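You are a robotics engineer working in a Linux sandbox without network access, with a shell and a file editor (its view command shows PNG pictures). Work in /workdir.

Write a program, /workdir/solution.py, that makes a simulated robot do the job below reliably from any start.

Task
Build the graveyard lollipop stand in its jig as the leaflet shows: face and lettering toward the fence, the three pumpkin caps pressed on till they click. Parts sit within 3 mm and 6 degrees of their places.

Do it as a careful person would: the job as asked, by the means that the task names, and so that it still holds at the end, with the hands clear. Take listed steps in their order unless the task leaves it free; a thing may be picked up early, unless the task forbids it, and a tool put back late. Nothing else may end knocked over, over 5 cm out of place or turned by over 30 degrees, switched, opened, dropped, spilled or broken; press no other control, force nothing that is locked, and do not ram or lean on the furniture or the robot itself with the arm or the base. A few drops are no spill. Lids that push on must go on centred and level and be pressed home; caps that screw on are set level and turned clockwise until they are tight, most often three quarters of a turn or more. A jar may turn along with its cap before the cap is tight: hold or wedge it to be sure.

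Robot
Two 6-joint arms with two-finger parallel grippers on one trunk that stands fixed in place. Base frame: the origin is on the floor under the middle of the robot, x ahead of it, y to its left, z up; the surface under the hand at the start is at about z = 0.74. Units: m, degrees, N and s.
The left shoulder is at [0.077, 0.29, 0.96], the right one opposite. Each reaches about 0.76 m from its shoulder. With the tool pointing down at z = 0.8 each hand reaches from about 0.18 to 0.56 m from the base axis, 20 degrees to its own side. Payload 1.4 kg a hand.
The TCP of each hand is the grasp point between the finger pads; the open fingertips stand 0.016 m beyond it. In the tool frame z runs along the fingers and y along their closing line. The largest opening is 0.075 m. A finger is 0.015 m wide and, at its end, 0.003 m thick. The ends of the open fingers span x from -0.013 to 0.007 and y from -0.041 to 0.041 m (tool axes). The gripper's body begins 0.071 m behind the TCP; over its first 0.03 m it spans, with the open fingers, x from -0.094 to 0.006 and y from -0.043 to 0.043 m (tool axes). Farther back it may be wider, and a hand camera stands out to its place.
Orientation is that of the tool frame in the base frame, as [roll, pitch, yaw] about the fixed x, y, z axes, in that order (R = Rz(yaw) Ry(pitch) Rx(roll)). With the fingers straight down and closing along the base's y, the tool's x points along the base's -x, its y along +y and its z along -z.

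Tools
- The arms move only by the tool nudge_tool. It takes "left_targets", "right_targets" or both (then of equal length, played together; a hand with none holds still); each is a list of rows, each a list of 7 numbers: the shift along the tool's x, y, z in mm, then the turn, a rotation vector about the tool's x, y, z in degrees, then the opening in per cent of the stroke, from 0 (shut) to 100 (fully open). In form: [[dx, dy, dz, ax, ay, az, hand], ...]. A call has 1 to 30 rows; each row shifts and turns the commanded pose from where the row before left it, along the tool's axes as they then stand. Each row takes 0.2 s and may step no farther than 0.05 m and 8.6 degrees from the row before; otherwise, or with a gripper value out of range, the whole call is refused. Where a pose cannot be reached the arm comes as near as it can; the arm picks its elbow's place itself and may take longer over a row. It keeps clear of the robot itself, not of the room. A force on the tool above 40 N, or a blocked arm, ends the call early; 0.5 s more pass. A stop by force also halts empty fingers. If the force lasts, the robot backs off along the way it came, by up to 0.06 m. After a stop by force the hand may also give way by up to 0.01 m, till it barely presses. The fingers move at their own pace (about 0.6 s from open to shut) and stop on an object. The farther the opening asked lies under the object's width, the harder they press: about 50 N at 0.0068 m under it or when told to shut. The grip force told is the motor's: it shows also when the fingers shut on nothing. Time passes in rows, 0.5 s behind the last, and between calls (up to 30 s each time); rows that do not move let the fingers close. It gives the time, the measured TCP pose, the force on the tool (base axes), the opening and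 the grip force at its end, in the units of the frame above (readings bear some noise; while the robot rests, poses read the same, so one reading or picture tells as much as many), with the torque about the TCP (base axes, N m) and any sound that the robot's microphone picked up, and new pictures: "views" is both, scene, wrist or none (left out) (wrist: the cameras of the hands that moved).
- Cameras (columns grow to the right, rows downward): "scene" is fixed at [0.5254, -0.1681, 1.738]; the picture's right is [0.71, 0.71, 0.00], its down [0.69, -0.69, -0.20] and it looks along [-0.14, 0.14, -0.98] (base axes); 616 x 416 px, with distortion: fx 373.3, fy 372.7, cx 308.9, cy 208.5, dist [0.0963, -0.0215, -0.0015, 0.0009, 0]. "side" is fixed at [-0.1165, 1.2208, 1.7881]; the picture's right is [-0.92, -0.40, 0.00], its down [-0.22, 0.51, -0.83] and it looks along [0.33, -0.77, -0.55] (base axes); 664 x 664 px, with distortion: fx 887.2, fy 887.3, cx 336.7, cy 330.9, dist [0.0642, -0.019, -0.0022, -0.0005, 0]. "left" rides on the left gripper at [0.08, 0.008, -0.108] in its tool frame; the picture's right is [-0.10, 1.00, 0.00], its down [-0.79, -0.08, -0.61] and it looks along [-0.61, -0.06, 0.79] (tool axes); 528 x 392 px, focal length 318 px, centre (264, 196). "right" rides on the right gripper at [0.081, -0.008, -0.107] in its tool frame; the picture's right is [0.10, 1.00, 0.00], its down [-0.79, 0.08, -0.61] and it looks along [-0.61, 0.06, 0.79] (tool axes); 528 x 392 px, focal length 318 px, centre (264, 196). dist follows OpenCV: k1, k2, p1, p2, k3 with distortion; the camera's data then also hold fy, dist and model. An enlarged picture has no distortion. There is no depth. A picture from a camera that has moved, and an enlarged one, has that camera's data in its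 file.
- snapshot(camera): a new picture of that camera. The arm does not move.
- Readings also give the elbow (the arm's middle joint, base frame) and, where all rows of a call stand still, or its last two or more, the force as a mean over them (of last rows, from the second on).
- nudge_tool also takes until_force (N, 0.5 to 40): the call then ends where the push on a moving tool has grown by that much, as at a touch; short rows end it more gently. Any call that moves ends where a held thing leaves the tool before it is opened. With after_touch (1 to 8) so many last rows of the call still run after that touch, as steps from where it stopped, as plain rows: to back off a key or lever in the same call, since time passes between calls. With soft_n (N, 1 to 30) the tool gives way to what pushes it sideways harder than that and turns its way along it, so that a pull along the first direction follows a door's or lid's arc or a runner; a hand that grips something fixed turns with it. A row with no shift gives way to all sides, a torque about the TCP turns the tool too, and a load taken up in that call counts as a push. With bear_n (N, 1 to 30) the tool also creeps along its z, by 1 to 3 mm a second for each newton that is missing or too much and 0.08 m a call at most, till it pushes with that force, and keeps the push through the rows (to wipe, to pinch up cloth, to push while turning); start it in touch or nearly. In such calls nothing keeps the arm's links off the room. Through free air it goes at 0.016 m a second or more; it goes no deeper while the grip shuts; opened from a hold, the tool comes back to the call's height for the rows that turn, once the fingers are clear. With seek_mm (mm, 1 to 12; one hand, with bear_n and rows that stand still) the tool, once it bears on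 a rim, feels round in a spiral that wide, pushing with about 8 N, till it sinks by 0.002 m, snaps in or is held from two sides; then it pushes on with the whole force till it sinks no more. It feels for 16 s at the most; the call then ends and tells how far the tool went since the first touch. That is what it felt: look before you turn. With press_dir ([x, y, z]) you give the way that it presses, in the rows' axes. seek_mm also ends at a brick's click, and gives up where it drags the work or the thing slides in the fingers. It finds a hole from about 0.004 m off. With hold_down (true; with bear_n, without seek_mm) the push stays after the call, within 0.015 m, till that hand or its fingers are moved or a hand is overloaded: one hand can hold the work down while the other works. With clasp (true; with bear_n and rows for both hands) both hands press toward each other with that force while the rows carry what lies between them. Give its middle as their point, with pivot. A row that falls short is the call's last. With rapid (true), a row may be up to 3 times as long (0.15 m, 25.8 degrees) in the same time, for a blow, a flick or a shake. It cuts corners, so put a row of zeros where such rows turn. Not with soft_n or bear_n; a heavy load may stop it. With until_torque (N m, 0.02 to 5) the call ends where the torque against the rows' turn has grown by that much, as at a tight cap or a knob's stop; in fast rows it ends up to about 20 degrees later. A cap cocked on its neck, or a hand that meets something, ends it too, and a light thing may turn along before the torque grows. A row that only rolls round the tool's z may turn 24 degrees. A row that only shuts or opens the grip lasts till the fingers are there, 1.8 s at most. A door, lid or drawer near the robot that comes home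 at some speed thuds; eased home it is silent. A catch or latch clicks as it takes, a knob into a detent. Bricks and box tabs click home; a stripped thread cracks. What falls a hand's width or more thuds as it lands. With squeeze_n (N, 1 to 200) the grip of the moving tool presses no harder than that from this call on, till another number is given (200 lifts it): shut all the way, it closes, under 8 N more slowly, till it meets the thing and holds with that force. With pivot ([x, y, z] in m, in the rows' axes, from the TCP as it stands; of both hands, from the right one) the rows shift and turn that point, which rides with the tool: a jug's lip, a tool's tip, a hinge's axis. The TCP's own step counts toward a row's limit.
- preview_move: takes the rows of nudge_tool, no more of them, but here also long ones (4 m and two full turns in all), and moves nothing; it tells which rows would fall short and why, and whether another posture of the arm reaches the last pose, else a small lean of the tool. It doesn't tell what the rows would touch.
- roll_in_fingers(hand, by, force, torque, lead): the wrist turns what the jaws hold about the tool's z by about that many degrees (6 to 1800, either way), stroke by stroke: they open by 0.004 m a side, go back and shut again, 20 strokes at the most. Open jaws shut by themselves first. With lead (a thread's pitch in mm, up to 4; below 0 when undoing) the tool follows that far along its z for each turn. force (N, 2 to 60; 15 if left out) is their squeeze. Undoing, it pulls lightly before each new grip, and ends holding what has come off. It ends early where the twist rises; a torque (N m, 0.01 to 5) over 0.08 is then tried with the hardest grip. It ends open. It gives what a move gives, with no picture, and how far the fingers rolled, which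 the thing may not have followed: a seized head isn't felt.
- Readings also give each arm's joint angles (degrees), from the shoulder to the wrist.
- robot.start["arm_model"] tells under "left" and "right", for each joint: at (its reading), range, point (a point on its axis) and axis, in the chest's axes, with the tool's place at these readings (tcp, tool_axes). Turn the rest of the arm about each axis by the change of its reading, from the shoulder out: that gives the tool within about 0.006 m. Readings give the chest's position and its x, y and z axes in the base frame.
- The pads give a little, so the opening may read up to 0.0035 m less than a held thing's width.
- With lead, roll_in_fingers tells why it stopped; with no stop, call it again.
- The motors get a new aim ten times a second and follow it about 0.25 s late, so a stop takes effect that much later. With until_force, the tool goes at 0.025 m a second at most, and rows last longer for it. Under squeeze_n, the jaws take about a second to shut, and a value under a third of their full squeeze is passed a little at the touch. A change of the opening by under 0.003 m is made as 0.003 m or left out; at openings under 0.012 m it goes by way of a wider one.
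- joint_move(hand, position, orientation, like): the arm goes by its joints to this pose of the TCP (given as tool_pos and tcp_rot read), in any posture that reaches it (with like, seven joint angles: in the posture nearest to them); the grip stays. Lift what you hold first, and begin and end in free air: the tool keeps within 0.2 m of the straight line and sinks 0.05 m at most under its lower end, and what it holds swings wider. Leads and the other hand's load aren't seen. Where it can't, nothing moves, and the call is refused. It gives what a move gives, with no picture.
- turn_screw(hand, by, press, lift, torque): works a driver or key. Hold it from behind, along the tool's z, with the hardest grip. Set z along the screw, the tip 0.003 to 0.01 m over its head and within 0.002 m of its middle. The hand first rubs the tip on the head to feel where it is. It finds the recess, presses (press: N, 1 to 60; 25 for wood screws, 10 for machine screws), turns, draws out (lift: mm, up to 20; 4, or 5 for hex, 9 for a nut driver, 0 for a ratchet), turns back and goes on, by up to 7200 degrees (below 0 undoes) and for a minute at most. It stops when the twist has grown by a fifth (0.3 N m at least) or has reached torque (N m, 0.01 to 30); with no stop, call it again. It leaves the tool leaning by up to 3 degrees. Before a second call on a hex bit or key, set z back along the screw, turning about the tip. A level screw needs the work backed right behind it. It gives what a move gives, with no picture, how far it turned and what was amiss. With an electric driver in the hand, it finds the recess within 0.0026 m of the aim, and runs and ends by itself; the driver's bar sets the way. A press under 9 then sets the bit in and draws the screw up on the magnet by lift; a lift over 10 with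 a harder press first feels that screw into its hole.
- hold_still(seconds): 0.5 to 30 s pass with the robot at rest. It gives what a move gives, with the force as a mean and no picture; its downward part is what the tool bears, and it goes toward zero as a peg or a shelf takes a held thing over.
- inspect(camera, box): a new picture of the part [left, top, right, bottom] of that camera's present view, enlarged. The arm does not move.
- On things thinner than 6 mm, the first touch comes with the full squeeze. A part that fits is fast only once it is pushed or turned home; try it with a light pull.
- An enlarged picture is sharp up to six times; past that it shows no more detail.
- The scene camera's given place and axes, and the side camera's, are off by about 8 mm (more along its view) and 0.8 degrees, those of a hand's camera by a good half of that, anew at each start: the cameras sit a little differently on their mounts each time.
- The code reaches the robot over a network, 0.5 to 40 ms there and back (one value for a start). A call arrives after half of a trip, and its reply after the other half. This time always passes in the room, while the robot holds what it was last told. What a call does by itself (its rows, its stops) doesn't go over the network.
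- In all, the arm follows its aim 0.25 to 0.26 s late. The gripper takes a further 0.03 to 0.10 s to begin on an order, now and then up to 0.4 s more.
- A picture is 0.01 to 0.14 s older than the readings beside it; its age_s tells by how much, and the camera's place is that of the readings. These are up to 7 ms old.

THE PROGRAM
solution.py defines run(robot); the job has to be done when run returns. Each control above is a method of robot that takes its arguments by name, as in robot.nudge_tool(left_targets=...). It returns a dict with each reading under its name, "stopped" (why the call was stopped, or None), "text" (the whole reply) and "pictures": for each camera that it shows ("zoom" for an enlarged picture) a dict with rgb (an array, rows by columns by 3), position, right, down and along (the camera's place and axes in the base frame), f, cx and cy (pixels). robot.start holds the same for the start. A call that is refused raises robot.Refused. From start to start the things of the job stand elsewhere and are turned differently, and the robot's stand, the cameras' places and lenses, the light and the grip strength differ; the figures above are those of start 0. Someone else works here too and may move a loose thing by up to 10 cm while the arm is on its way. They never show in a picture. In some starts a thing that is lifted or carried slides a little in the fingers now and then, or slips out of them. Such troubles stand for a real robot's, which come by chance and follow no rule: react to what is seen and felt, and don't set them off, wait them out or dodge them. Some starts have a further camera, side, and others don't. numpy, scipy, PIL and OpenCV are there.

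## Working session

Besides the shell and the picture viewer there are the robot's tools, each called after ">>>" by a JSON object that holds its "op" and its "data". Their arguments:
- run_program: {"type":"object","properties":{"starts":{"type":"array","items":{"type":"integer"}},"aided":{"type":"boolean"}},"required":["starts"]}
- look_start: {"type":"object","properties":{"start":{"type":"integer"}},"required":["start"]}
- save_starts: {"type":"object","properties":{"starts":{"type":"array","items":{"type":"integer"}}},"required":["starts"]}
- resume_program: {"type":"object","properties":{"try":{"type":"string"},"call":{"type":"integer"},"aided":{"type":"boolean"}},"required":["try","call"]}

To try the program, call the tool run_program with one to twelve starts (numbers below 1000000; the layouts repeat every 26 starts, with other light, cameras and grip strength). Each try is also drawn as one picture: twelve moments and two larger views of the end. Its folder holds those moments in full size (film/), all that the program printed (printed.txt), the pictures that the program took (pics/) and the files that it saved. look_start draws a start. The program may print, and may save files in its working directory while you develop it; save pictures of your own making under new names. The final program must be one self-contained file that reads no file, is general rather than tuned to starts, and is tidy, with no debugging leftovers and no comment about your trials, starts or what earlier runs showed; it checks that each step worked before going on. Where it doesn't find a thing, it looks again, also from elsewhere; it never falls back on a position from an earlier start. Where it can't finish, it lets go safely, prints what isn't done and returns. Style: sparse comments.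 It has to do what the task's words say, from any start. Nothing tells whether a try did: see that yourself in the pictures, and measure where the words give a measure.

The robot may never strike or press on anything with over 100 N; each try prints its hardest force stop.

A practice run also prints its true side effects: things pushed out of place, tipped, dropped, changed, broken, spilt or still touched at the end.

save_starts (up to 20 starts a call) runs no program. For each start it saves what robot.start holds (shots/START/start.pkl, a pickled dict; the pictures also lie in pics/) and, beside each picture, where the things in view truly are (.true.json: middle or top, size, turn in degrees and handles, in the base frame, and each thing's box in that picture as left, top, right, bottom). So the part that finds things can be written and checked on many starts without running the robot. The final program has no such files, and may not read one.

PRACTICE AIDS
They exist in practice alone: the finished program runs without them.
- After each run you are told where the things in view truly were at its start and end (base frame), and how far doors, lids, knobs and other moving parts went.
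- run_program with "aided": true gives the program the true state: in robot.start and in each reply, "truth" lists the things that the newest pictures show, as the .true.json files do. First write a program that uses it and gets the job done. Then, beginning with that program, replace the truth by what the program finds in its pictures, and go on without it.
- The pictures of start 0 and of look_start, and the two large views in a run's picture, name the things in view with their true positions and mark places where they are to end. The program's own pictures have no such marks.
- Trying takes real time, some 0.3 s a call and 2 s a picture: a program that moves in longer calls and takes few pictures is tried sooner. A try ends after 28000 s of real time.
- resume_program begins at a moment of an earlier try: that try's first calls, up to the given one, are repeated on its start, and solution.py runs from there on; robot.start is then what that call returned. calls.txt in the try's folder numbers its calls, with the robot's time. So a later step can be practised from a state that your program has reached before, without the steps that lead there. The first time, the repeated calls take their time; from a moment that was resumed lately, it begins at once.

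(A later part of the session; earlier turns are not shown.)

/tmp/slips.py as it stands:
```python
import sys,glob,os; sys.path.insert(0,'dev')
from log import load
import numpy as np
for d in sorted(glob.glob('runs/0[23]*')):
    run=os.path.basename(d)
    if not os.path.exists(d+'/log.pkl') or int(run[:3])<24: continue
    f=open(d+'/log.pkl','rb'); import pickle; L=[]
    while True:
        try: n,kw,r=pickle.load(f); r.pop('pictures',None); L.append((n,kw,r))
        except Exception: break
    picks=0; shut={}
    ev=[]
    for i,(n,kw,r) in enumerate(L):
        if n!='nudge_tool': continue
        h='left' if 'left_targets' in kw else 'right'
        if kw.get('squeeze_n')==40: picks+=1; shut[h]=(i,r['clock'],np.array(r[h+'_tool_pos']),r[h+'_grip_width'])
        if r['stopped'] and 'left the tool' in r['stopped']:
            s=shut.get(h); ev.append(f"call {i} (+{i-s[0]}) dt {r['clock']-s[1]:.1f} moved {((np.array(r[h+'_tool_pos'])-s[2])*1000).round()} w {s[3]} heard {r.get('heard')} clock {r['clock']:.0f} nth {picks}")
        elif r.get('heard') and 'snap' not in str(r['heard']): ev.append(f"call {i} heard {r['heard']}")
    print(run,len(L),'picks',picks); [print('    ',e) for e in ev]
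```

```bash
cd /workdir && cat src/20_shapes.py | sed -n 1,160p; cat src/60_bench.py; cat dev/slips.py; cat dev/rep.py
```

```text
# ------------------------------------------------------------------ shapes

def outside(X, low, high):
    beyond = np.maximum(np.maximum(low - X, X - high), 0)
    return np.sqrt(np.einsum('...i,...i', beyond, beyond))


class Shape:
    """Convex pieces (material, corners in mm), outlines of dark marks on their faces, and how rough a likeness it is."""

    def __init__(self, pieces, marks=(), floor=-np.inf, rough=0.15):
        self.rough = rough * MM
        self.materials = np.array([material for material, _ in pieces])
        self.corners = [np.asarray(corners, float) * MM for _, corners in pieces]
        planes, edges, self.starts = [], [], []
        for k, corners in enumerate(self.corners):
            hull = ConvexHull(corners)
            self.starts.append(len(planes))
            planes += list(np.unique(hull.equations.round(7), axis=0))
            for i, around in enumerate(hull.neighbors):
                for corner, j in enumerate(around):
                    n1, n2 = hull.equations[[i, j], :3]
                    if i < j and n1 @ n2 < 0.9999:
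                        a, b = corners[np.delete(hull.simplices[i], corner)]
                        edges.append(np.r_[a, b, n1, n2, k])
        self.planes = np.array(planes)
        self.edges = np.array([e for e in edges if min(e[2], e[5]) > floor * MM])
        self.marks = np.array([np.r_[a * MM, b * MM, face] for loop, face in marks
                               for a, b in zip(loop, np.roll(loop, -1, 0))]).reshape(-1, 9)
        self.boxes = [np.array([bound(corners, 0) for corners in self.corners]) for bound in (np.min, np.max)]
        every = np.vstack(self.corners)
        self.low, self.high = every.min(0), every.max(0)
        self.middle = (self.low + self.high) / 2
        self.radius = norm(every - self.middle, axis=1).max()

    def cast(self, origin, rays):
        """Depth (in ray lengths, inf for a miss), piece and surface normal of the first hits."""
        along = rays @ self.planes[:, :3].T
        t = -(self.planes[:, :3] @ origin + self.planes[:, 3]) / np.where(along == 0, 1e-12, along)
        entering = np.where(along < 0, t, -np.inf)
        enter = np.maximum.reduceat(entering, self.starts, axis=1)
        leave = np.minimum.reduceat(np.where(along >= 0, t, np.inf), self.starts, axis=1)
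        enter = np.where((enter < leave) & (enter > 0), enter, np.inf)
        depth = enter.min(1)
        return depth, enter.argmin(1), self.planes[(entering == depth[:, None]).argmax(1), :3]

    def distance(self, X, pieces=slice(None)):
        """Lower bound on the distance of points from the shape; below zero inside."""
        by_planes = np.maximum.reduceat(X @ self.planes[:, :3].T + self.planes[:, 3], self.starts, axis=1)
        by_boxes = outside(X[:, None], *self.boxes)
        return np.where(by_boxes > 0, np.maximum(by_planes, by_boxes), by_planes)[:, pieces].min(1, initial=np.inf)

    def skin(self):
        """Points along the edges, about 5 mm apart."""
        X = np.vstack([np.linspace(e[:3], e[3:6], 2 + int(norm(e[3:6] - e[:3]) / 0.004)) for e in self.edges])
        return X[np.unique(np.round(X / 0.005), axis=0, return_index=True)[1]]


def block(x, y, z):
    return list(itertools.product(x, y, z))


def plate(outline):
    return [(x, y, z) for x in (-4.5, 4.5) for y, z in outline]


def both_sides(outline):
    return [plate(outline), plate([(-y, z) for y, z in outline])]


def mirrored(outline):
    return plate(list(outline) + [(-y, z) for y, z in outline])


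def arch(radius, z, n):
    return [(radius * np.cos(a), z + radius * np.sin(a)) for a in np.linspace(0, np.pi, n + 1)]


def lathe(profile, n=24):
    a = np.arange(n) * 2 * np.pi / n
    grow = 1 + (np.pi / n) ** 2 / 3
    return [(grow * r * np.cos(t), grow * r * np.sin(t), z) for r, z in profile for t in a]


def ring(x, y, z, radius, n=20):
    return np.array(lathe([(radius, z)], n)) + (x, y, 0), UP


def slot(x, y):
    return np.array([(x + a * 4.9, y + b * 12.4, 0) for a, b in ((1, 1), (-1, 1), (-1, -1), (1, -1))]), UP


def eye(y, z, wide, high):
    a = np.arange(14) * 2 * np.pi / 14
    return np.stack([np.full(14, -4.5), y - wide * np.cos(a), z + high * np.sin(a)], 1), np.array([-1.0, 0, 0])


def made_of(material, pieces):
    return [(material, corners) for corners in pieces]


# Places on the base: x away from the fence, y to the left, mm from its middle.
SLOTS = {'pegged': (20, -90), 'ghost': (50, -18), 'round': (-2, 98), 'cross': (-2, 40), 'pointed': (-2, -18)}
STICK_HOLES = {'yellow': (50, 112), 'purple': (50, 74), 'red': (50, 36)}
POST_HOLES = [(-52, -105), (-52, 0), (-52, 105)]

TAB = [('wood', block((-4.5, 4.5), (-12, 12), (-13.8, 0)) + block((-3.4, 3.4), (-10.9, 10.9), (-15,)))]
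BRANCHES = (both_sides([(12.9, 48), (29.7, 60), (26.3, 67.5), (12.5, 63.2)])
            + both_sides([(29.7, 60), (41.7, 83), (35.5, 84.7), (26.3, 67.5)])
            + both_sides([(12.4, 83.7), (23.5, 96), (18.5, 102.5), (11.4, 98.2)])
            + both_sides([(23.5, 96), (29.5, 119), (23.2, 121), (18.5, 102.5)]))


def lollipop(colour):
    ball = [(3.2, 75.3), (10.1, 79.5), (12.8, 85.7), (12.8, 93), (9.9, 100), (2.5, 103)]
    return Shape([('stick', lathe([(2, 0), (2, 67)], 16)), (colour, lathe([(5.7, 66.8), (2.6, 75.3)], 16)),
                  (colour, lathe(ball, 16))], rough=0.25)


SHAPES = {
    'base': Shape([('green', block((-70, 70), (-130, 130), (-26, 0)))],
                  [slot(*p) for p in SLOTS.values()] + [ring(*p, 0, 2.4, 12) for p in STICK_HOLES.values()]
                  + [ring(*p, 0, 5.2) for p in POST_HOLES], floor=-1),
    'pegged': Shape(TAB + made_of('bark', [mirrored([(16.5, 0), (13.8, 12)]), mirrored([(13.8, 12), (12.8, 60)])]
                                  + both_sides([(5, 60), (12.8, 60), (12.5, 84), (11, 128), (6.5, 128), (5, 125)]) + BRANCHES)),
    'forked': Shape(made_of('bark', both_sides([(6.5, 0), (16.5, 0), (13.8, 12), (5, 12), (5, 3)])
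                            + both_sides([(13.8, 12), (12.8, 62), (5, 62), (5, 12)])
                            + [mirrored([(12.8, 62), (12.5, 84), (11.6, 100), (9, 130), (0, 142)])] + BRANCHES)),
    'ghost': Shape(TAB + made_of('white', [mirrored([(23, 0), (20, 30)]),
                                           plate([(20, 30), (-20, 30)] + arch(18, 70, 10))]
                                 + both_sides([(20, 30), (29, 43), (25, 49), (19, 46)])),
                   [eye(-6, 74, 3.2, 4.4), eye(6, 74, 3.2, 4.4), eye(0, 62, 3.4, 5)]),
    'round': Shape(TAB + made_of('stone', [plate([(22, 0), (-22, 0)] + arch(22, 38, 10))])),
    'cross': Shape(TAB + made_of('stone', [mirrored([(18, 0), (18, 8), (8, 12)]), mirrored([(8, 12), (8, 72)]),
                                           mirrored([(22, 42), (22, 56)])])),
    'pointed': Shape(TAB + made_of('stone', [mirrored([(22, 0), (22, 42), (13, 57), (0, 68)])])),
    'yellow': lollipop('yellow'), 'purple': lollipop('purple'), 'red': lollipop('red'),
    'post': Shape([('wood', lathe([(4.8, -14), (4.8, 0)])), ('black', lathe([(7.5, 0), (7.5, 22)])),
                   ('wood', lathe([(4, 22), (4, 41), (3, 42)]))]),
    'rail': Shape([('black', block((-10, 10), (-122, 122), (0, 9)))], [ring(0, y, 9, 4.8) for _, y in POST_HOLES]),
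    'cap': Shape([('orange', lathe([(9.1, 0), (11.7, 3.3), (11.7, 13.7), (9.1, 17)], 16)),
                  ('green', lathe([(2.3, 17), (1.9, 23)], 12))], [(ring(0, 0, 0, 4.2)[0][::-1], -UP)], rough=0.35),
    'rack': Shape([('pine', block((-135.5, 135.5), (-75, 75), (-19.5, 0)))], floor=-1),
    'tray': Shape([('pine', block((-92.5, 92.5), (-75, 75), (-19.5, 0)))],
                  [ring(x, y, 0, r, 12) for x in (-67.5, -2.5, 62.5) for y, r in ((0, 5.2), (-54, 2.4))], floor=-1),
    'blocks': Shape([('pine', block((-20, 20), (y - 6, y + 6), (-11.5, 0))) for y in (-71, 71)]),
    'leaflet': Shape([('paper', block((0, 3), (-208, 208), (0, 304)))]),
}

# The finger on the tool's +y side, shut.
FINGER = Shape(made_of('black', [
    [(-5, 0, 16), (6, 0, 16), (-4, 3, 16), (6, 3, 16), (-33, 0, -13), (6, 0, -13), (-30, 9.5, -13), (6, 9.5, -13)],
    [(-33, 0, -13), (6, 0, -13), (-30, 9.5, -13), (6, 9.5, -13), (-60, 1, -40), (6, 1, -40), (-60, 19, -40), (6, 19, -40)],
    [(-60, 1, -40), (6, 1, -40), (-60, 19, -40), (6, 19, -40)] + block((-94, 6), (2, 27), (-68, -53))]))
PALM = Shape(made_of('black', [block((-94, 6), (-43, 43), (-87, -63)), block((-94, -16), (-28, 28), (-200, -87)),
                               block((-16, 100), (-18, 18), (-134, -116))]))


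# ------------------------------------------------------------------- bench

STICK_DEPTH = 20
RACK_PLACES = {kind: shift(*np.array(place) * MM) for kind, place in {
    'round': (-103.5, -40, 0), 'pointed': (-103.5, 40, 0), 'cross': (-34.5, -40, 0), 'ghost': (-34.5, 40, 0),
    'pegged': (34.5, 0, 0), 'forked': (102.5, 0, -13.5)}.items()}


class Step:
    """A part's place on the base, how far above it the way in begins, and the steps whose parts it goes onto."""

    def __init__(self, kind, place, z, rise, on=(), turn=0):
        self.kind, self.rise, self.on = kind, rise * MM, on
        self.at = shift(place[0] * MM, place[1] * MM, z * MM) @ rz(turn)
        self.part = None
        self.done = self.clicked = self.doubted = False
        self.relays = self.reseats = 0

    def goal(self, base):
        if len(self.on) == 1:
            return self.on[0].part.pose @ inv(self.on[0].at) @ self.at
        if self.on:
            tops = apply(inv(base), [apply(step.part.pose, (0, 0, step.part.shape.high[2])) for step in self.on])
            along = tops[-1] - tops[0]
            return base @ shift(*tops.mean(0)[:2], self.at[2, 3]) @ rz(-np.arctan2(along[0], along[1]) / DEG)
        return base @ self.at


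def leaflet_steps():
    pegged = Step('pegged', SLOTS['pegged'], 0, 15)
    posts = [Step('post', place, 0, 14) for place in POST_HOLES]
    return ([pegged, Step('forked', SLOTS['pegged'], 0, 128, [pegged], 90)]
            + [Step(kind, place, -STICK_DEPTH, STICK_DEPTH) for kind, place in STICK_HOLES.items()]
            + [Step(kind, SLOTS[kind], 0, 15) for kind in ('ghost', 'round', 'pointed', 'cross')]
            + posts + [Step('rail', POST_HOLES[1], 22, 20, posts)]
            + [Step('cap', place, 31, 11, [post]) for place, post in zip(POST_HOLES, posts)])


def surroundings(base):
    """The jig, the wall and the neighbouring bench space."""
    return [zone(base, (-84, 84), (-104, 104), (-30, -10)), zone(base, (-50, 50), (-144, 144), (-30, -10)),
            zone(base, (-500, 500), (-520, -420), (-30, 900)),
            zone(base, (-160, 110), (372, 490), (-30, 30)), zone(base, (-160, 400), (490, 800), (-30, 50)),
            zone(base, (150, 500), (395, 800), (-30, 320))]



import random as _rnd
_rnd.seed()
_pick=Hands.pick; _travel=Rig.travel; _build=Job.build; _armed={}; _cnt=[0]
def _pick2(s,part,grip,views,lift=LIFT):
    _pick(s,part,grip,views,lift)
    if lift and not getattr(part,'dropped',False): _armed[grip.arm.hand]=part
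Hands.pick=_pick2
def _travel2(s,arm,way):
    part=_armed.pop(arm.hand,None)
    if part is None or part is not arm.held or way is None: return _travel(s,arm,way)
    part.dropped=True
    d=np.r_[0,np.cumsum(norm(np.diff(way,axis=0)*LEVER,axis=1))]; u=_rnd.uniform(0.1,0.9)*d[-1]
    _travel(s,arm,np.vstack([way[d<u],[np.interp(u,d,way[:,j]) for j in range(6)]]))
    print('   INJECT',part.kind,'at',(apply(inv(s.base.pose)@part.pose,part.shape.middle)*1000).round(),'tilt',round(angle(part.pose[:3,2],UP)))
    s.set_opening(arm,min(arm.span+0.012,WIDE)); s.wait(1); s.set_opening(arm,0); arm.stopped=True; _cnt[0]+=1; _armed['cp']=part
    raise Trouble(' injected')
Rig.travel=_travel2
def _build2(s,step):
    if _armed.pop('cp',None): checkpoint(s,f'slip{s.steps.index(step)}')
    return _build(s,step)
Job.build=_build2
def _w2(s):
    for k in WHICH:
        step=s.steps[k]
        if step.done: continue
        s.begin(step); step.done=all(u.done for u in step.on) and s.attempt(8,s.build,step)
        print('Not d: step' if not step.done else ' OK step',k,step.kind)
        s.empty_hands()
    raise SystemExit
Job.work=_w2
_run0=run
def run(robot):
    try: _run0(robot)
    except SystemExit: pass
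exec(open('/workdir/dev/off.py').read())
from log import load
from pics import getpic, sheet
_quiet[0]=1
def sync(job,L,i):
    """readings as of call i"""
    j=i
    while 'left_tool_pos' not in L[j][2]: j-=1
    job.rig.note(L[j][2])
def views_at(job,L,i,zoom=True):
    """snapshot i and the inspect that follows"""
    assert L[i][0]=='snapshot',L[i][0]
    sync(job,L,i); arm=[a for a in job.rig.arms if a.hand==L[i][1]['camera']][0]
    v=View(getpic(L,i),job.rig.eye(arm)); V=[v]
    if zoom and L[i+1][0]=='inspect': V.append(View(getpic(L,i+1),v.eye))
    return arm,V
def snaps(L,a,b): return [i for i in range(a,min(b,len(L))) if L[i][0]=='snapshot' and L[i][1]['camera']!='scene']
def show_fit(fit,views=None,crop=True):
    shape,V,bl=fit.seen; I=[]
    for v in views or V:
        pose=fit.seen_by(v); uv=v.project(apply(pose,np.vstack(shape.corners))); c=(uv.max(0)+uv.min(0))/2; h=max((uv.max(0)-uv.min(0))/(1.33,1))*0.65+4
        k=392/(2*h); M=np.array([[k,0,264-k*(c[0]-.5)],[0,k,196-k*(c[1]-.5)]])
        im=cv2.warpAffine(np.ascontiguousarray((255*(v.raw[:,:,::-1]/255)**0.7).astype(np.uint8)),M,(528,392),flags=cv2.INTER_CUBIC)
        o=Outline(shape,pose,v,bl,200)
        for p,kk in zip(o.uv,o.kind):
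            p=M@np.r_[p-.5,1]; cv2.circle(im,(int(p[0]*16),int(p[1]*16)),16,[(255,255,0),(255,0,255),(0,255,255)][kk],-1,cv2.LINE_AA,4)
        I.append(im)
    return I
```

```bash
cd /workdir && cat src/30_vision.py
```

```text
# ------------------------------------------------------------------ vision

# Per material: log(r/g), log(b/g), their tolerances, and the range of log brightness.
COLOURS = {
    'green': (-0.39, -0.68, 0.14, 0.25, 3.0, 5.3),
    'bark': (0.31, -0.54, 0.14, 0.22, 2.0, 3.9),
    'white': (0.03, -0.33, 0.11, 0.17, 3.8, 6.0),
    'stone': (0.02, -0.30, 0.10, 0.16, 3.2, 4.9),
    'stick': (0.02, -0.35, 0.10, 0.17, 3.7, 6.0),
    'wood': (0.19, -0.64, 0.13, 0.20, 3.1, 5.3),
    'pine': (0.09, -0.55, 0.09, 0.14, 3.8, 5.4),
    'paper': (-0.03, -0.30, 0.08, 0.12, 4.1, 6.0),
    'black': (0.08, -0.31, 0.18, 0.20, 0.0, 4.0),
    'orange': (0.66, -1.16, 0.17, 0.30, 3.0, 5.0),
    'yellow': (0.28, -1.70, 0.15, 0.45, 3.2, 5.2),
    'purple': (0.73, 0.35, 0.30, 0.40, 2.6, 4.8),
    'red': (1.30, -0.60, 0.38, 0.32, 2.6, 4.8),
}
BASE_RGB = np.array([62.0, 97.0, 46.0])


def likeness(logs, material):
    red, blue, red_tol, blue_tol, dark, bright = COLOURS[material]
    r, g, b = logs[..., 0], logs[..., 1], logs[..., 2]
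    level = (r + g + b) / 3
    off = (np.maximum(dark - level, 0) + np.maximum(level - bright, 0)) / 0.15
    return np.exp(-0.5 * (((r - g - red) / red_tol) ** 2 + ((b - g - blue) / blue_tol) ** 2 + off ** 2))


def sample(image, uv):
    uv = (uv - 0.5).astype(np.float32)
    return cv2.remap(image, uv[..., 0], uv[..., 1], cv2.INTER_LINEAR, borderMode=cv2.BORDER_REPLICATE)


class Eye:
    """A camera at one moment; all its pictures share the pose and the hands that stood in its way."""

    def __init__(self, guess, balance=1.0, blockers=()):
        self.guess, self.balance, self.blockers = guess, balance, list(blockers)

    @property
    def pose(self):
        return self.guess.pose


class View:
    def __init__(self, picture, eye):
        self.eye, self.f = eye, picture['f']
        self.centre = np.array([picture['cx'], picture['cy']])
        self.size = np.array(picture['rgb'].shape[1::-1])
        self.picture, self.raw = picture, picture['rgb']
        self.rgb = cv2.GaussianBlur((self.raw * eye.balance).astype(np.float32), (0, 0), 0.8)
        self.logs = np.log(self.rgb + 8)
        self.colours, self.contrasts = {}, {}

    def pixels(self, local):
        return self.centre + self.f * local[..., :2] / np.maximum(local[..., 2:], 1e-3)

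    def project(self, X):
        return self.pixels(apply(inv(self.eye.pose), X))

    def ground(self, uv, z):
        """Where the rays through these pixels meet the level z."""
        ray = np.concatenate([(uv - self.centre) / self.f, np.ones(np.shape(uv)[:-1] + (1,))], -1)
        ray = ray @ self.eye.pose[:3, :3].T
        return self.eye.pose[:3, 3] + ray * (z - self.eye.pose[2, 3]) / ray[..., 2:]

    def shows(self, uv, margin=3):
        return ((uv > margin) & (uv < self.size - margin)).all(-1)

    def colour(self, material, blur=0):
        if (material, blur) not in self.colours:
            self.colours[material, blur] = (cv2.GaussianBlur(self.colour(material), (0, 0), blur) if blur
                                            else likeness(self.logs, material))
        return self.colours[material, blur]

    def contrast(self, blur):
        """Edge strength in eight directions, widened by blur."""
        if blur not in self.contrasts:
            if blur:
                width = np.ones((2 * int(blur / 2) + 1,) * 2, np.uint8)
                layers = [cv2.GaussianBlur(cv2.dilate(m, width), (0, 0), 0.7 * blur) for m in self.contrast(0)]
            else:
                smooth = cv2.GaussianBlur(np.log(self.rgb + 20), (0, 0), 1.0)
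                gx, gy = (cv2.Sobel(smooth, cv2.CV_32F, i, 1 - i) / 8 for i in (1, 0))
                xx, xy, yy = (gx * gx).sum(2), (gx * gy).sum(2), (gy * gy).sum(2)
                power = xx + yy + 1e-9
                layers = []
                for a in np.arange(8) * np.pi / 8:
                    share = (xx * np.cos(a) ** 2 + xy * np.sin(2 * a) + yy * np.sin(a) ** 2) / power
                    layers.append((share ** 6 * power / (power + 0.06 ** 2)).astype(np.float32))
            self.contrasts[blur] = np.array(layers)
        return self.contrasts[blur]


def hidden(origin, X, blockers):
    """Which of the points X lie behind one of the (shape, pose) blockers."""
    out = np.zeros(len(X), bool)
    length = norm(X - origin, axis=1)
    rays = unit(X - origin)
    for shape, pose in blockers:
        to = apply(pose, shape.middle) - origin
        near = ~out & (norm(np.cross(rays, to), axis=1) < shape.radius) & (norm(to) - shape.radius < length)
        if near.any():
            depth = shape.cast(apply(inv(pose), origin), rays[near] @ pose[:3, :3])[0]
            out[near] = depth < length[near] - 1.5 * MM
    return out


RIM, FOLD, MARK = range(3)


class Outline:
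    """Points along the edges that a shape shows in a view, with normals that point outward."""

    def __init__(self, shape, pose, view, blockers=(), count=350, margin=-3):
        local = inv(view.eye.pose) @ pose
        origin = inv(local)[:3, 3]
        E, marks = shape.edges, shape.marks
        front1, front2 = (((origin - E[:, :3]) * E[:, k:k + 3]).sum(1) > 0 for k in (6, 9))
        E = E[(front1 != front2) | (front1 & ((E[:, 6:9] * E[:, 9:12]).sum(1) < 0.5))]
        marks = marks[(unit(origin - marks[:, :3]) * marks[:, 6:]).sum(1) > 0.15]
        a, b = np.vstack([E[:, :3], marks[:, :3]]), np.vstack([E[:, 3:6], marks[:, 3:6]])
        away = np.vstack([E[:, 6:9] + E[:, 9:12], np.cross(marks[:, 3:6] - marks[:, :3], marks[:, 6:])])
        piece = np.r_[E[:, 12], np.full(len(marks), -1)].astype(int)

        ua, ub = view.pixels(apply(local, a)), view.pixels(apply(local, b))
        length = np.minimum(norm(ub - ua, axis=1), 3000)
        ends = np.cumsum(length)
        spots = np.arange(1.0, ends[-1], 2.0)
        k = np.searchsorted(ends, spots)
        X = b[k] + (a[k] - b[k]) * ((ends[k] - spots) / length[k])[:, None]
        Y = apply(local, X)
        keep = np.flatnonzero(view.shows(view.pixels(Y), -margin) & (Y[:, 2] > 0.03))
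        stride = max(1, len(keep) // (2 * count))
        keep, self.spacing = keep[::stride], 2.0 * stride
        k, X, Y = k[keep], X[keep], Y[keep]
        side = unit(np.cross(X - origin, b[k] - a[k]))
        side *= np.where((side * away[k]).sum(1) < 0, -1, 1)[:, None]
        pixel = Y[:, 2:] / view.f

        mark = piece[k] < 0
        inner, inner_piece, inner_normal = shape.cast(origin, X - 0.02 * MM * side - origin)
        outer, outer_piece, outer_normal = shape.cast(origin, X + 0.3 * pixel * side - origin)
        seen = np.isfinite(inner) & ((inner_piece == piece[k]) | (inner > 1 - 0.5 * MM / Y[:, 2]))
        material = shape.materials[np.where(mark, inner_piece, piece[k])]
        rim = ~np.isfinite(outer) | (shape.materials[outer_piece] != material)
        fold = (inner_normal * outer_normal).sum(1) < 0.6
        keep = np.flatnonzero(seen & (mark | rim | fold))
        keep = keep[~hidden(view.eye.pose[:3, 3], apply(pose, X[keep]), [*blockers, *view.eye.blockers])]
        self.X, self.material = X[keep], material[keep]
        self.kind = np.where(mark, MARK, np.where(rim, RIM, FOLD))[keep]
        self.uv = view.pixels(Y[keep])
        self.sharpness = 1 / pixel[keep, 0]
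        self.normal = unit((side[keep] @ local[:3, :3].T)[:, :2])
        self.view = view

    def __len__(self):
        return len(self.X)

    def score(self, poses, blur):
        """How well the picture agrees with the outline at each pose, summed over its points."""
        view = self.view
        pick = np.arange(0, len(self), max(1, len(self) // 100))
        local = (inv(view.eye.pose) @ poses).astype(np.float32)
        uv = view.pixels(self.X[pick].astype(np.float32) @ local[:, :3, :3].transpose(0, 2, 1) + local[:, None, :3, 3])
        shown = view.shows(uv, 1)
        n = self.normal[pick]
        turn = np.round(np.arctan2(n[:, 1], n[:, 0]) * 8 / np.pi).astype(int) % 8
        ij = np.clip(uv, 0, view.size - 1).astype(int)
        total = view.contrast(blur)[turn, ij[..., 1], ij[..., 0]]
        inward = -n * np.where(self.kind[pick] == MARK, -1, 1)[:, None] * (1.5 + blur)
        for material in set(self.material[pick]):
            of = self.material[pick] == material
            colour = view.colour(material, 0.6 * blur)
            total[:, of] += 0.7 * sample(colour, uv[:, of] + inward[of])
            total[:, of] -= 0.5 * sample(colour, uv[:, of] - inward[of]) * (self.kind[pick][of] != FOLD)
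        return np.average(np.where(shown, total, 0.35), 1, np.where(self.kind[pick] == FOLD, 0.5, 1)) * len(self)

    def match(self, reach):
        """Offset along each normal to the likeliest edge within reach (pixels), and its strength."""
        view, gap = self.view, 8
        steps = np.arange(-2 * np.ceil(reach) - gap, 2 * np.ceil(reach) + gap + 1) / 2
        uv = self.uv[:, None] + steps[:, None] * self.normal[:, None]
        rgb = sample(view.rgb, uv)
        mid, inside, outside = slice(gap, -gap), slice(gap - 5, -gap - 5), slice(gap + 5, 5 - gap)
        rise = rgb[:, gap + 2:2 - gap] - rgb[:, gap - 2:-gap - 2]
        slope = norm(rise, axis=2)
        level = norm(rise / (rgb[:, mid] + 20), axis=2)
        strength = level ** 2 / (level ** 2 + 0.13 ** 2)
        for material in set(self.material):
            of = self.material == material
            like = likeness(np.log(rgb[of] + 8), material)
            kind = self.kind[of, None]
            dark = np.where(rise[of, :, 1] > 0, 1.0, 0.6 if material == 'black' else 0.0)
            strength[of] *= np.where(kind == MARK, dark * (0.25 + 0.75 * like[:, outside]),
                                     np.where(kind == RIM, (0.4 + 0.6 * like[:, inside]) * (1 - 0.4 * like[:, outside]),
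                                              0.6 * (0.3 + 0.7 * np.minimum(like[:, inside], like[:, outside]))))
        peak = np.zeros(slope.shape, bool)
        peak[:, 1:-1] = (slope[:, 1:-1] >= slope[:, :-2]) & (slope[:, 1:-1] > slope[:, 2:])
        strength *= peak & view.shows(uv[:, mid], 2) & (np.abs(steps[mid]) <= reach)
        j = np.clip((strength * np.exp(-(steps[mid] / reach) ** 2)).argmax(1), 1, slope.shape[1] - 2)
        i = np.arange(len(j))
        bend = np.minimum(slope[i, j - 1] - 2 * slope[i, j] + slope[i, j + 1], -1e-6)
        return steps[mid][j] + np.clip(0.25 * (slope[i, j - 1] - slope[i, j + 1]) / bend, -0.5, 0.5), strength[i, j]

    def jacobian(self, pose):
        """Change of each point's place along its normal with a small motion of the shape."""
        X = apply(pose, self.X)
        eye = self.view.eye.pose
        Y = apply(inv(eye), X)
        g = np.c_[self.normal, -(self.normal * Y[:, :2]).sum(1) / Y[:, 2]] * self.view.f / Y[:, 2:] @ eye[:3, :3].T
        return np.c_[g, np.cross(X, g)]


def search(shape, guess, views, blockers=(), particles=1500):
    """Coarse match by annealed sampling; returns the best z of the guess."""
    outlines = [Outline(shape, guess.pose, view, blockers, 150, 60) for view in views]
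    outlines = [o for o in outlines if len(o) > 5]
    if not outlines:
        return np.zeros(6)
    J = np.vstack([o.jacobian(guess.pose) for o in outlines]) @ guess.gain()
    seen = J.T @ J / len(J)
    blurs = [b for b in (12, 6, 3) if b < 0.8 * np.sqrt(np.trace(seen))] + [1.5]
    count = sum(map(len, outlines))
    z = 1.3 * RNG.standard_normal((particles, 6))
    z[0] = 0
    for blur in np.repeat(blurs, 3):
        poses = guess.at(z)
        score = sum(o.score(poses, blur) for o in outlines) / count - 0.004 * (z * z).sum(1)
        best = z[np.argsort(-score)[:particles // 40]]
        jitter = np.linalg.cholesky(np.linalg.inv(seen / (0.5 * blur) ** 2 + 6 * np.eye(6)))
        steps = RNG.standard_normal((20 * len(best), 6)) @ jitter.T * RNG.uniform(0.3, 1.2, (20 * len(best), 1))
        z = np.vstack([best, np.repeat(best, 20, 0) + steps])
    return z[0]


class Fit:
    """Pose of a shape from picture edges.

    The poses of the eyes give way as far as they are uncertain, and each may see the shape a little swollen or shrunk.
    """

    def __init__(self, shape, guess, views, blockers=(), start=None):
        eyes = list(dict.fromkeys(view.eye for view in views))
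        z = np.zeros((1 + len(eyes), 7))
        z[0, :6] = search(shape, guess, views, blockers) if start is None else start
        cov = np.eye(z.size)
        self.support, self.points, self.weakest = 0.0, 0, 0.0
        for reach in (7.0, 6.0, 5.0, 3.5, 2.5, 2.0):
            found = []
            for view in views:
                k = 1 + eyes.index(view.eye)
                pose = view.eye.pose @ inv(view.eye.guess.at(z[k, :6])) @ guess.at(z[0, :6])
                outline = Outline(shape, pose, view, blockers)
                if len(outline):
                    J, rough = outline.jacobian(pose), shape.rough * outline.sharpness
                    A = np.zeros((len(J), *z.shape))
                    A[:, 0, :6], A[:, k, :6], A[:, k, 6] = J @ guess.gain(), -J @ view.eye.guess.gain(), rough
                    offset, strength = outline.match(reach + rough.mean())
                    alike = np.maximum(0.006 * outline.sharpness / outline.spacing, 1)
                    found.append((A.reshape(len(J), -1), offset - rough * z[k, 6], strength, rough, alike,
                                  np.where(outline.kind == FOLD, 0, k)))
            if not found:
                self.support, self.points, self.weakest = 0.0, 0, 0.0
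                break
            A, offset, strength, rough, alike, seer = map(np.concatenate, zip(*found))
            step = np.zeros(z.size)
            for scale in np.geomspace(reach / 2, max(0.6, reach / 5), 6):
                weight = strength / (1 + (offset - A @ step) ** 2 / (scale ** 2 + rough ** 2)) ** 2
                weight /= (1 + scale) ** 2 + alike * rough ** 2
                cov = np.linalg.inv(A.T @ (A * weight[:, None]) + np.eye(z.size))
                step = cov @ (A.T @ (weight * offset) - z.ravel())
            z += step.reshape(z.shape)
            agree = (np.abs(offset - A @ step) < np.hypot(1.3, rough)) * np.minimum(strength / 0.3, 1)
            agreeing, points = np.bincount(seer, agree, len(z))[1:], np.bincount(seer, None, len(z))[1:]
            self.points = int(points.sum())
            self.support = agreeing.sum() / max(self.points, 1)
            self.weakest = ((agreeing + 30 * self.support) / (points + 30)).min()
        z = z[:, :6]
        self.z = z[0]
        self.eyes = {eye: eye.guess.at(moved) for eye, moved in zip(eyes, z[1:])}
        self.guess = guess.narrowed(z[0], cov[:6, :6])
        self.pose = self.guess.pose
        self.seen = shape, views, blockers

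    def seen_by(self, view):
        """The pose as it appears to the view's eye."""
        return view.eye.pose @ inv(self.eyes[view.eye]) @ self.pose

    def merit(self):
        """The support, weighted by how well edges and colours agree."""
        shape, views, blockers = self.seen
        outlines = [Outline(shape, self.seen_by(view), view, blockers) for view in views]
        total = sum(o.score(self.seen_by(o.view)[None], 1.5)[0] for o in outlines if len(o))
        return self.support * total / (sum(map(len, outlines)) + 10)


def sight(eye, shape, pose, views, blockers=(), least=0.55):
    """Corrects the eye's pose by a shape of known pose. Returns the fit, or None if it is poor."""
    prior = eye.guess
    stand_in = Guess(pose, about=prior.about)
    stand_in.root = prior.root
    eye.guess = Guess(prior.pose)
    fit = Fit(shape, stand_in, views, blockers)
    if fit.support < least or fit.points < 100:
        eye.guess = prior
        return None
    eye.guess = Guess(pose @ inv(fit.pose) @ prior.pose, about=prior.about)
    eye.guess.root = fit.guess.root
    return fit
```

```bash
cd /workdir && for s in 0 5 8 12 3 13; do echo "== $s"; grep -E "INJECT|OK step|Not d|checkpoint" runs/035_start$s/trace.txt | cut -c1-120; done; cat dev/harness.py; cat /tmp/mem.py | head -40; cat dev/off.py; cat dev/log.py | head -30
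```

```text
== 0
  checkpoint 0 call 132
   INJECT pegged at [  21. -193.   94.] tilt 1
  checkpoint slip0 call 177
 OK step 0 pegged
  checkpoint 1 call 277
   INJECT forked at [  31. -115.  247.] tilt 8
  checkpoint slip1 call 337
Not d: step 1 forked
  checkpoint 5 call 509
   INJECT ghost at [ 61. -91. 106.] tilt 6
  checkpoint slip5 call 556
Not d: step 5 ghost
  checkpoint 6 call 727
   INJECT round at [-17.  85. 140.] tilt 6
  checkpoint slip6 call 780
Not d: step 6 round
  checkpoint 7 call 997
   INJECT pointed at [-115. -162.   67.] tilt 0
  checkpoint slip7 call 1052
Not d: step 7 pointed
  checkpoint 8 call 1853
   INJECT cross at [ 21.  26. 101.] tilt 7
  checkpoint slip8 call 1906
Not d: step 8 cross
== 5
  checkpoint 0 call 131
   INJECT pegged at [  1. -91.  97.] tilt 20
  checkpoint slip0 call 185
 OK step 0 pegged
  checkpoint 1 call 214
   INJECT forked at [  -2. -222.  115.] tilt 12
  checkpoint slip1 call 266
Not d: step 1 forked
  checkpoint 5 call 1960
   INJECT ghost at [  66. -117.  259.] tilt 44
  checkpoint slip5 call 2031
Not d: step 5 ghost
  checkpoint 6 call 2201
   INJECT round at [  13. -303.  210.] tilt 20
  checkpoint slip6 call 2250
Not d: step 6 round
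  checkpoint 7 call 2392
   INJECT pointed at [ -38. -105.   62.] tilt 2
  checkpoint slip7 call 2452
Not d: step 7 pointed
  checkpoint 8 call 2702
   INJECT cross at [  -9. -281.   90.] tilt 4
  checkpoint slip8 call 2753
Not d: step 8 cross
== 8
  checkpoint 0 call 130
   INJECT pegged at [ -10. -219.   85.] tilt 1
  checkpoint slip0 call 176
 OK step 0 pegged
  checkpoint 1 call 259
   INJECT forked at [-113.   80.  193.] tilt 61
  checkpoint slip1 call 314
Not d: step 1 forked
  checkpoint 5 call 1967
== 12
  checkpoint 0 call 133
   INJECT pegged at [   1. -175.   90.] tilt 1
  checkpoint slip0 call 182
 OK step 0 pegged
  checkpoint 1 call 262
   INJECT forked at [ -14. -203.   94.] tilt 7
  checkpoint slip1 call 314
Not d: step 1 forked
  checkpoint 5 call 1753
== 3
  checkpoint 0 call 131
   INJECT pegged at [ -18. -295.  119.] tilt 38
  checkpoint slip0 call 179
Not d: step 0 pegged
  checkpoint 1 call 452
Not d: step 1 forked
  checkpoint 5 call 452
   INJECT ghost at [  25. -151.   90.] tilt 3
  checkpoint slip5 call 501
Not d: step 5 ghost
  checkpoint 6 call 724
   INJECT round at [ -57. -285.  107.] tilt 1
  checkpoint slip6 call 777
Not d: step 6 round
  checkpoint 7 call 953
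   INJECT pointed at [-110. -245.   56.] tilt 1
  checkpoint slip7 call 993
 OK step 7 pointed
  checkpoint 8 call 1054
   INJECT cross at [  55. -196.  136.] tilt 14
  checkpoint slip8 call 1279
Not d: step 8 cross
== 13
  checkpoint 0 call 129
   INJECT pegged at [   4. -140.   93.] tilt 0
  checkpoint slip0 call 175
Not d: step 0 pegged
  checkpoint 1 call 458
Not d: step 1 forked
  checkpoint 5 call 458
   INJECT ghost at [ -22. -154.   81.] tilt 1
  checkpoint slip5 call 510
 OK step 5 ghost
  checkpoint 6 call 735
   INJECT round at [ -23. -138.   95.] tilt 2
  checkpoint slip6 call 791
 OK step 6 round
  checkpoint 7 call 956
   INJECT pointed at [ -45. -159.  107.] tilt 9
  checkpoint slip7 call 1010
Not d: step 7 pointed
  checkpoint 8 call 1162
   INJECT cross at [ -23. -149.   70.] tilt 1
  checkpoint slip8 call 1212
Not d: step 8 cross
import pickle as _pk, time as _tm, traceback as _tb
CAP=4500
class Logged:
    def __init__(s,robot):
        s._r=robot; s.start=robot.start; s.Refused=robot.Refused; s.n=0; s.f=open('log.pkl','wb'); s.t0=_tm.time(); s.wait=0; s.put('start',{},robot.start)
    def put(s,name,kw,r):
        r=dict(r)
        if r.get('pictures'): r['pictures']={k:dict(p,rgb=cv2.imencode('.jpg',p['rgb'],[cv2.IMWRITE_JPEG_QUALITY,97])[1]) for k,p in r['pictures'].items()}
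        _pk.dump((name,kw,r),s.f); s.f.flush()
    def __getattr__(s,name):
        def call(**kw):
            if s.n>CAP: raise SystemError('call cap')
            t=_tm.time(); r=getattr(s._r,name)(**kw); s.wait+=_tm.time()-t; s.n+=1; s.put(name,kw,r); s.last=r; return r
        return call
class _P(_pk.Pickler):
    def persistent_id(s,o):
        if isinstance(o,Logged): return ('robot',)
        if isinstance(o,Shape):
            for k,v in SHAPES.items():
                if v is o: return ('shape',k)
        if isinstance(o,type) and globals().get(o.__name__) is o: return ('class',o.__name__)
class _U(_pk.Unpickler):
    def persistent_load(s,p): return s.robot if p[0]=='robot' else SHAPES[p[1]] if p[0]=='shape' else globals()[p[1]]
def checkpoint(job,tag):
    with open(f'state_{tag}.pkl','wb') as f: _P(f).dump((job.rig.robot.n,job))
    print(f'  checkpoint {tag} call {job.rig.robot.n}')
def restore(robot,run,tag):
    import glob
    u=_U(open(glob.glob(f'/workdir/runs/{run}/state_{tag}.pkl')[0],'rb')); u.robot=robot; n,job=u.load()
    for a in job.rig.arms: a.sent=getattr(a,'sent',a.aim)
    for s in job.steps: s.doubted=False
    if robot is not None:
        robot.n=n; was=[a.reading for a in job.rig.arms]; job.rig.note(robot.start); print('restored',[round(norm((a.reading-w)[:3,3])*1000,2) for a,w in zip(job.rig.arms,was)])
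    return job
_run=run
def run(robot):
    np.set_printoptions(precision=3,suppress=True,linewidth=200)
    L=Logged(robot)
    try: _run(L)
    except Exception: print('Traceback',_tb.format_exc()[-350:])
    print('calls',L.n,'real',round(_tm.time()-L.t0),'in calls',round(L.wait))
import resource
exec(open('/workdir/dev/rep.py').read())
def rss(t): P(t,resource.getrusage(resource.RUSAGE_SELF).ru_maxrss//1024,'MB',round(time.process_time()))
rss('load')
import pickle
f=open('/workdir/runs/034_start14/log.pkl','rb'); L=[pickle.load(f) for _ in range(200)]
job=restore(None,'034_start14','2')
i0=[i for i,(n,kw,r) in enumerate(L) if n=='snapshot' and kw['camera']=='scene'][1]
class R:
    i=i0
    def snapshot(s,**k): s.i=i0; return {'pictures':{'scene':getpic(L,i0)}}
    def inspect(s,**k):
        if L[s.i+1][0]=='inspect': s.i+=1
        return {'pictures':{'zoom':getpic(L,s.i)}}
    n=0
job.rig.robot=R(); rss('log')
v=job.survey.view(); rss('view'); P(v.raw.shape)
for t in [*job.survey.holders.values(),*job.survey.parts]: t.lost=True
for p in job.survey.parts: p.racked=p.kind in RACK_PLACES
for h in job.survey.holders.values(): job.survey.find_holder(h,v); rss(h.kind)
for p in job.survey.parts:
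    if p.lost: job.survey.find(p,v); rss(p.kind)
P({str(k):(m.nbytes>>20,str(m.dtype)) for k,m in v.maps.items()})
import sys,os,time,builtins; sys.path.insert(0,'/workdir/dev'); os.chdir('/tmp')
exec(open('/workdir/solution.py').read())
P=builtins.print
np.set_printoptions(precision=1,suppress=True,linewidth=200)
def gaps(rig,arm,q,opening=None):
    X,r=arm.spheres(q[None],opening)
    return {t.kind+str(k):round(gap_to_things(X,r,[t])[0]*1000,1) for k,t in enumerate(rig.loose()) if gap_to_things(X,r,[t])[0]<0.02}
import pickle,sys,glob,numpy as np
np.set_printoptions(precision=3,suppress=True,linewidth=200)
def load(run):
    f=open(glob.glob(f'/workdir/runs/{run}/log.pkl')[0],'rb'); L=[]
    while True:
        try: L.append(pickle.load(f))
        except Exception: return L
if __name__=='__main__':
    L=load(sys.argv[1]); a,b=int(sys.argv[2]),int(sys.argv[3])
    for i,(n,kw,r) in list(enumerate(L))[a:b]:
        h=[x for x in ('left','right') if x+'_targets' in kw]
        if n!='nudge_tool': print(i,n,{k:v for k,v in kw.items()}); continue
        h=h[0]; print(i,h,len(kw[h+'_targets']),'pos',np.array(r[h+'_tool_pos']),'q',np.array(r[h+'_joint angles']).round(),'F',r[h+'_ft_force'],'w',r[h+'_grip_width'],r['stopped'] or '',r.get('heard') or '')
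        if len(sys.argv)>4: print('   ',r['text'][:int(sys.argv[4])])
```

```bash
cd /workdir && cat src/40_room.py && cat dev/pics.py | head -20 && sed -n 1,75p src/10_geom.py | grep -n "^def \|^class \|^[A-Z]" ; grep -n "^def \|^class \|    def " src/10_geom.py src/50_rig.py | cut -c1-150
```

```text
# --------------------------------------------------------------- clearance

FAR = 0.025
WIDE = 0.075


class Thing:
    """Something in the room; it counts as lost while its place is not known."""

    def __init__(self, kind, pose=None, shape=None):
        self.kind, self.pose, self.shape = kind, pose, shape or SHAPES[kind]
        self.lost = pose is None
        self.racked = self.handled = self.slipped = False

    def put(self, pose):
        self.pose, self.lost = pose, False


def fixture(pose, x, y, z, kind='fixture'):
    return Thing(kind, pose, Shape([('wood', block(x, y, z))]))


def zone(pose, x, y, z):
    """Space to keep out of; unlike a fixture it hides nothing."""
    return fixture(pose, x, y, z, 'zone')


def hand_spheres():
    """Rows of x, y, z, radius, and the side to which the sphere moves as the hand opens."""
    rows = []
    for z in (14.5, 11.5, 7.5, 2.5, -4, -11, -19, -29, -41, -56):
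        r = np.interp(-z, (-16, 0, 13, 40, 56), (1.5, 3.25, 4.75, 9.5, 13.5))
        back = np.interp(-z, (-16, 32, 53), (-6, -50, -94))
        rows += [(x, side * r, z, r, side * 500) for x in np.linspace(back + r, 6 - r, 5) for side in (-1, 1)]
    rows += [(x, y, -78, 14, 0) for x in np.linspace(-85, -3, 5) for y in np.linspace(-34, 34, 4)]
    rows += [(-44, 0, z, 33, 0) for z in (-112, -140, -168, -196)]
    rows += [(x, 0, -122, 12, 0) for x in (-5, 10, 25, 40, 55, 70)]
    rows += [(87, y, -119, 17, 0) for y in (-9, 9)]
    return np.array(rows) * MM


HAND = hand_spheres()
LIMBS = [np.array(rows) * MM for rows in (
    [(0, 0, z, 45) for z in (100, 180, 264)],
    [(-60, 0, z, 40) for z in (20, 75, 130, 185)],
    [(0, 0, 0, 45), (0, 0, 74, 38), (-40, 0, 74, 38), (-68, 0, 74, 38)])]
OUTERMOST = np.union1d(ConvexHull(HAND[:, :3] + WIDE * HAND[:, 4:] * (0, 1, 0)).vertices, np.arange(20, len(HAND), 7))
RADII = np.concatenate([HAND[:, 3]] + [limb[:, 3] for limb in LIMBS])


def hand_at(tool, opening):
    return apply(tool, HAND[:, :3] + np.asarray(opening)[..., None, None] * HAND[:, 4:] * (0, 1, 0))


def arm_at(arm, q, opening):
    *frames, tool = links(arm.hand, q, arm.stand)
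    return np.concatenate([hand_at(tool, opening)] + [apply(M, limb[:, :3]) for M, limb in zip(frames, LIMBS)], -2)


def gap_to_own_arm(hand, q):
    """Gap that is left before the robot would hold the hand off its own upper arm and mount."""
    upper, _, _, tool = links(hand, q)
    X = hand_at(np.eye(4), WIDE)[OUTERMOST]
    on_arm, on_mount = apply(inv(upper) @ tool, X), apply(tool, X) - mount(hand)
    return (np.minimum(norm(on_arm - np.clip(on_arm, 0, (0, 0, UPPER)), axis=-1) - 0.048,
                       norm(on_mount - np.clip(on_mount, (0, 0, -0.11), 0), axis=-1) - 0.065) - HAND[OUTERMOST, 3]).min(-1)


def gap_to_things(X, radii, things):
    """Least gap between each set of spheres and the things, up to FAR."""
    gap = np.full(len(X), FAR)
    if not len(X):
        return gap
    flat = X.reshape(-1, 3).astype(np.float32)
    tree = cKDTree(flat, balanced_tree=False, compact_nodes=False, leafsize=64)
    for thing in things:
        shape = thing.shape
        near = np.array(tree.query_ball_point(apply(thing.pose, shape.middle), shape.radius + radii.max() + FAR), int)
        local = apply(inv(thing.pose), flat[near].reshape(-1, 3))
        row, r = near // X.shape[1], radii[near % X.shape[1]]
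        close = outside(local, shape.low, shape.high) - r < np.maximum(gap[row], 0)
        np.minimum.at(gap, row[close], shape.distance(local[close]) - r[close])
    return gap


def gap_to_spheres(X, radii, Y, other_radii):
    """Least gap between each set of spheres and the spheres Y."""
    gap = np.empty(len(X))
    for i in range(0, len(X), 40):
        A = X[i:i + 40]
        squares = (A * A).sum(-1)[..., None] + (Y * Y).sum(-1) - 2 * A @ Y.T
        gap[i:i + 40] = ((np.sqrt(np.maximum(squares, 0)) - other_radii).min(-1) - radii).min(-1)
    return gap


def gap_to_room(X, radii, things):
    return np.minimum(gap_to_things(X, radii, things), (X[..., 2] - radii).min(-1) - TABLE_Z + 2 * MM)


def shaded(origin, X, Y, radii):
    """Which of the points X lie behind one of the spheres Y, seen from origin."""
    rays, to = unit(X - origin), Y - origin
    along = rays @ to.T
    return (((to * to).sum(1) - along ** 2 < radii ** 2) & (along > 0)
            & (along < norm(X - origin, axis=1)[:, None])).any(1)


import sys,cv2,numpy as np; sys.path.insert(0,'/workdir/dev')
from log import load
def getpic(L,i):
    p=list(L[i][2]['pictures'].values())[0]; return dict(p,rgb=cv2.imdecode(p['rgb'],1))
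def sheet(I,cols,name='/tmp/s.png',size=(396,294)):
    I=[cv2.resize(i,size,interpolation=cv2.INTER_AREA) for i in I]; I+=[I[0]*0]*(-len(I)%cols)
    cv2.imwrite(name,np.vstack([np.hstack(I[k:k+cols]) for k in range(0,len(I),cols)]))
if __name__=='__main__':
    L=load(sys.argv[1]); kinds=sys.argv[4].split(',') if len(sys.argv)>4 else ['inspect']
    I=[]
    for i in range(int(sys.argv[2]),int(sys.argv[3])):
        if L[i][0] in kinds and L[i][1]['camera']!='scene':
            p=getpic(L,i); im=np.ascontiguousarray((255*(p['rgb'][:,:,::-1]/255)**0.7).astype(np.uint8))
            cv2.putText(im,f"{i} {L[i][1]['camera']} f{p['f']:.0f}",(5,20),0,0.7,(255,255,255),2); I.append(im)
    print(len(I)); sheet(I[:20],4)
3:The base in its jig serves to calibrate the arms and cameras. Each part is
19:MM, DEG = 1e-3, np.pi / 180
20:UP = np.array([0.0, 0.0, 1.0])
21:TABLE_Z = 0.740
22:BASE_Z = 0.768
23:RNG = np.random.default_rng(0)
27:class Trouble(Exception):
31:MISHAPS = Trouble, ValueError, IndexError, cv2.error
36:def frame(R=None, p=(0, 0, 0)):
44:def shift(x=0.0, y=0.0, z=0.0):
48:def spin(axis, degrees):
59:def rx(degrees):
63:def ry(degrees):
67:def rz(degrees):
71:def inv(M):
src/10_geom.py:27:class Trouble(Exception):
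src/10_geom.py:36:def frame(R=None, p=(0, 0, 0)):
src/10_geom.py:44:def shift(x=0.0, y=0.0, z=0.0):
src/10_geom.py:48:def spin(axis, degrees):
src/10_geom.py:59:def rx(degrees):
src/10_geom.py:63:def ry(degrees):
src/10_geom.py:67:def rz(degrees):
src/10_geom.py:71:def inv(M):
src/10_geom.py:76:def apply(M, X):
src/10_geom.py:83:def unit(v):
src/10_geom.py:87:def motion(x):
src/10_geom.py:92:def twist(M):
src/10_geom.py:96:def angle(u, v):
src/10_geom.py:100:def heading(M):
src/10_geom.py:104:def swing(u, v):
src/10_geom.py:109:def between(A, B, n):
src/10_geom.py:114:def adjoint(M):
src/10_geom.py:119:def grid(*axes):
src/10_geom.py:123:def box_points(low, high):
src/10_geom.py:127:class Guess:
src/10_geom.py:130:    def __init__(self, pose, mm=0.0, degrees=0.0, about=None):
src/10_geom.py:135:    def at(self, z):
src/10_geom.py:138:    def gain(self):
src/10_geom.py:141:    def narrowed(self, z, cov):
src/10_geom.py:146:    def spread(self, point):
src/10_geom.py:163:def mount(hand):
src/10_geom.py:167:def links(hand, q, stand=np.eye(4)):
src/10_geom.py:178:def forward(hand, q, stand=np.eye(4)):
src/10_geom.py:182:def decompose(hand, M):
src/10_geom.py:197:def compose(first, slope, length, pitch, fifth, sixth):
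src/10_geom.py:205:def inverse(hand, M):
src/10_geom.py:210:def displaced(hand, q, by, sign=1):
src/10_geom.py:219:def wrist_radius(q):
src/10_geom.py:225:def jacobian(hand, q):
src/10_geom.py:232:def gravity(q):
src/10_geom.py:241:def tool_pose(yaw, tilt, roll=0.0):
src/50_rig.py:17:def zero_errors(read, errors):
src/50_rig.py:21:def tool_shift(hand, errors):
src/50_rig.py:26:def true_joints(hand, read, errors):
src/50_rig.py:30:def true_stand(hand, errors):
src/50_rig.py:35:def camera_pose(picture):
src/50_rig.py:40:def rows_through(start, aims):
src/50_rig.py:48:class Arm:
src/50_rig.py:49:    def __init__(self, hand):
src/50_rig.py:58:    def note(self, reply):
src/50_rig.py:59:        def value(name):
src/50_rig.py:70:    def allow_for_lag(self):
src/50_rig.py:74:    def forward(self, q):
src/50_rig.py:77:    def inverse(self, pose):
src/50_rig.py:81:    def q(self):
src/50_rig.py:85:    def pose(self):
src/50_rig.py:89:    def commanded(self):
src/50_rig.py:94:    def lens(self):
src/50_rig.py:97:    def about_read(self, q):
src/50_rig.py:101:    def as_read(self, q):
src/50_rig.py:105:    def leeway(self, q):
src/50_rig.py:116:    def strain(self, q):
src/50_rig.py:121:    def lean(self, q, point):
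src/50_rig.py:126:    def spheres(self, q=None, opening=None):
src/50_rig.py:136:    def hold(self):
src/50_rig.py:139:    def blockers(self):
src/50_rig.py:147:class Rig:
src/50_rig.py:150:    def __init__(self, robot):
src/50_rig.py:165:    def note(self, reply):
src/50_rig.py:171:    def other(self, arm):
src/50_rig.py:174:    def loose(self, *but):
src/50_rig.py:181:    def unknowns(self, z, arm):
src/50_rig.py:187:    def camera_on_base(self, z, arm, read):
src/50_rig.py:192:    def sensitivity(self, arm, read):
src/50_rig.py:199:    def eye(self, arm):
src/50_rig.py:207:    def learn(self, arm, eye):
src/50_rig.py:214:    def adjust(self):
src/50_rig.py:230:    def hands(self):
src/50_rig.py:233:    def blockers(self, *but):
src/50_rig.py:237:    def wait(self, seconds=0.5):
src/50_rig.py:240:    def look(self, arm):
src/50_rig.py:244:    def enlarge(self, camera, view, X):
src/50_rig.py:260:    def clearance(self, arm, q, opening=None, things=None, apart=0.012):
src/50_rig.py:265:    def send(self, arm, aims, spare=4, **options):
src/50_rig.py:288:    def call(self, tool, **arguments):
src/50_rig.py:294:    def follow(self, arm, path, tremble=0.0, fade=1.8):
src/50_rig.py:301:    def straight(self, arm, pose, step):
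src/50_rig.py:311:    def line(self, arm, pose, step=0.008, tremble=1.0, fade=1.2):
src/50_rig.py:314:    def miss(self, arm, pose):
src/50_rig.py:318:    def settle(self, arm, pose, within=1.0 * MM, tries=3, fade=1.8):
src/50_rig.py:326:    def set_opening(self, arm, opening, **options):
src/50_rig.py:332:    def waypoints(self, arm, ends):
src/50_rig.py:344:    def way_out(self, arm, q, opening):
src/50_rig.py:357:    def route(self, arm, goal):
src/50_rig.py:368:    def connect(self, arm, ends, opening, slack):
src/50_rig.py:375:        def blocked(i, j):
src/50_rig.py:397:    def draw_out(self, arm):
src/50_rig.py:406:    def move(self, arm, goal):
src/50_rig.py:420:    def travel(self, arm, way):
src/50_rig.py:438:    def park(self, arm):
src/50_rig.py:442:    def vantages(self, arm, point, distances, count=600, tilts=(-15, 60), lift=0.25):
```

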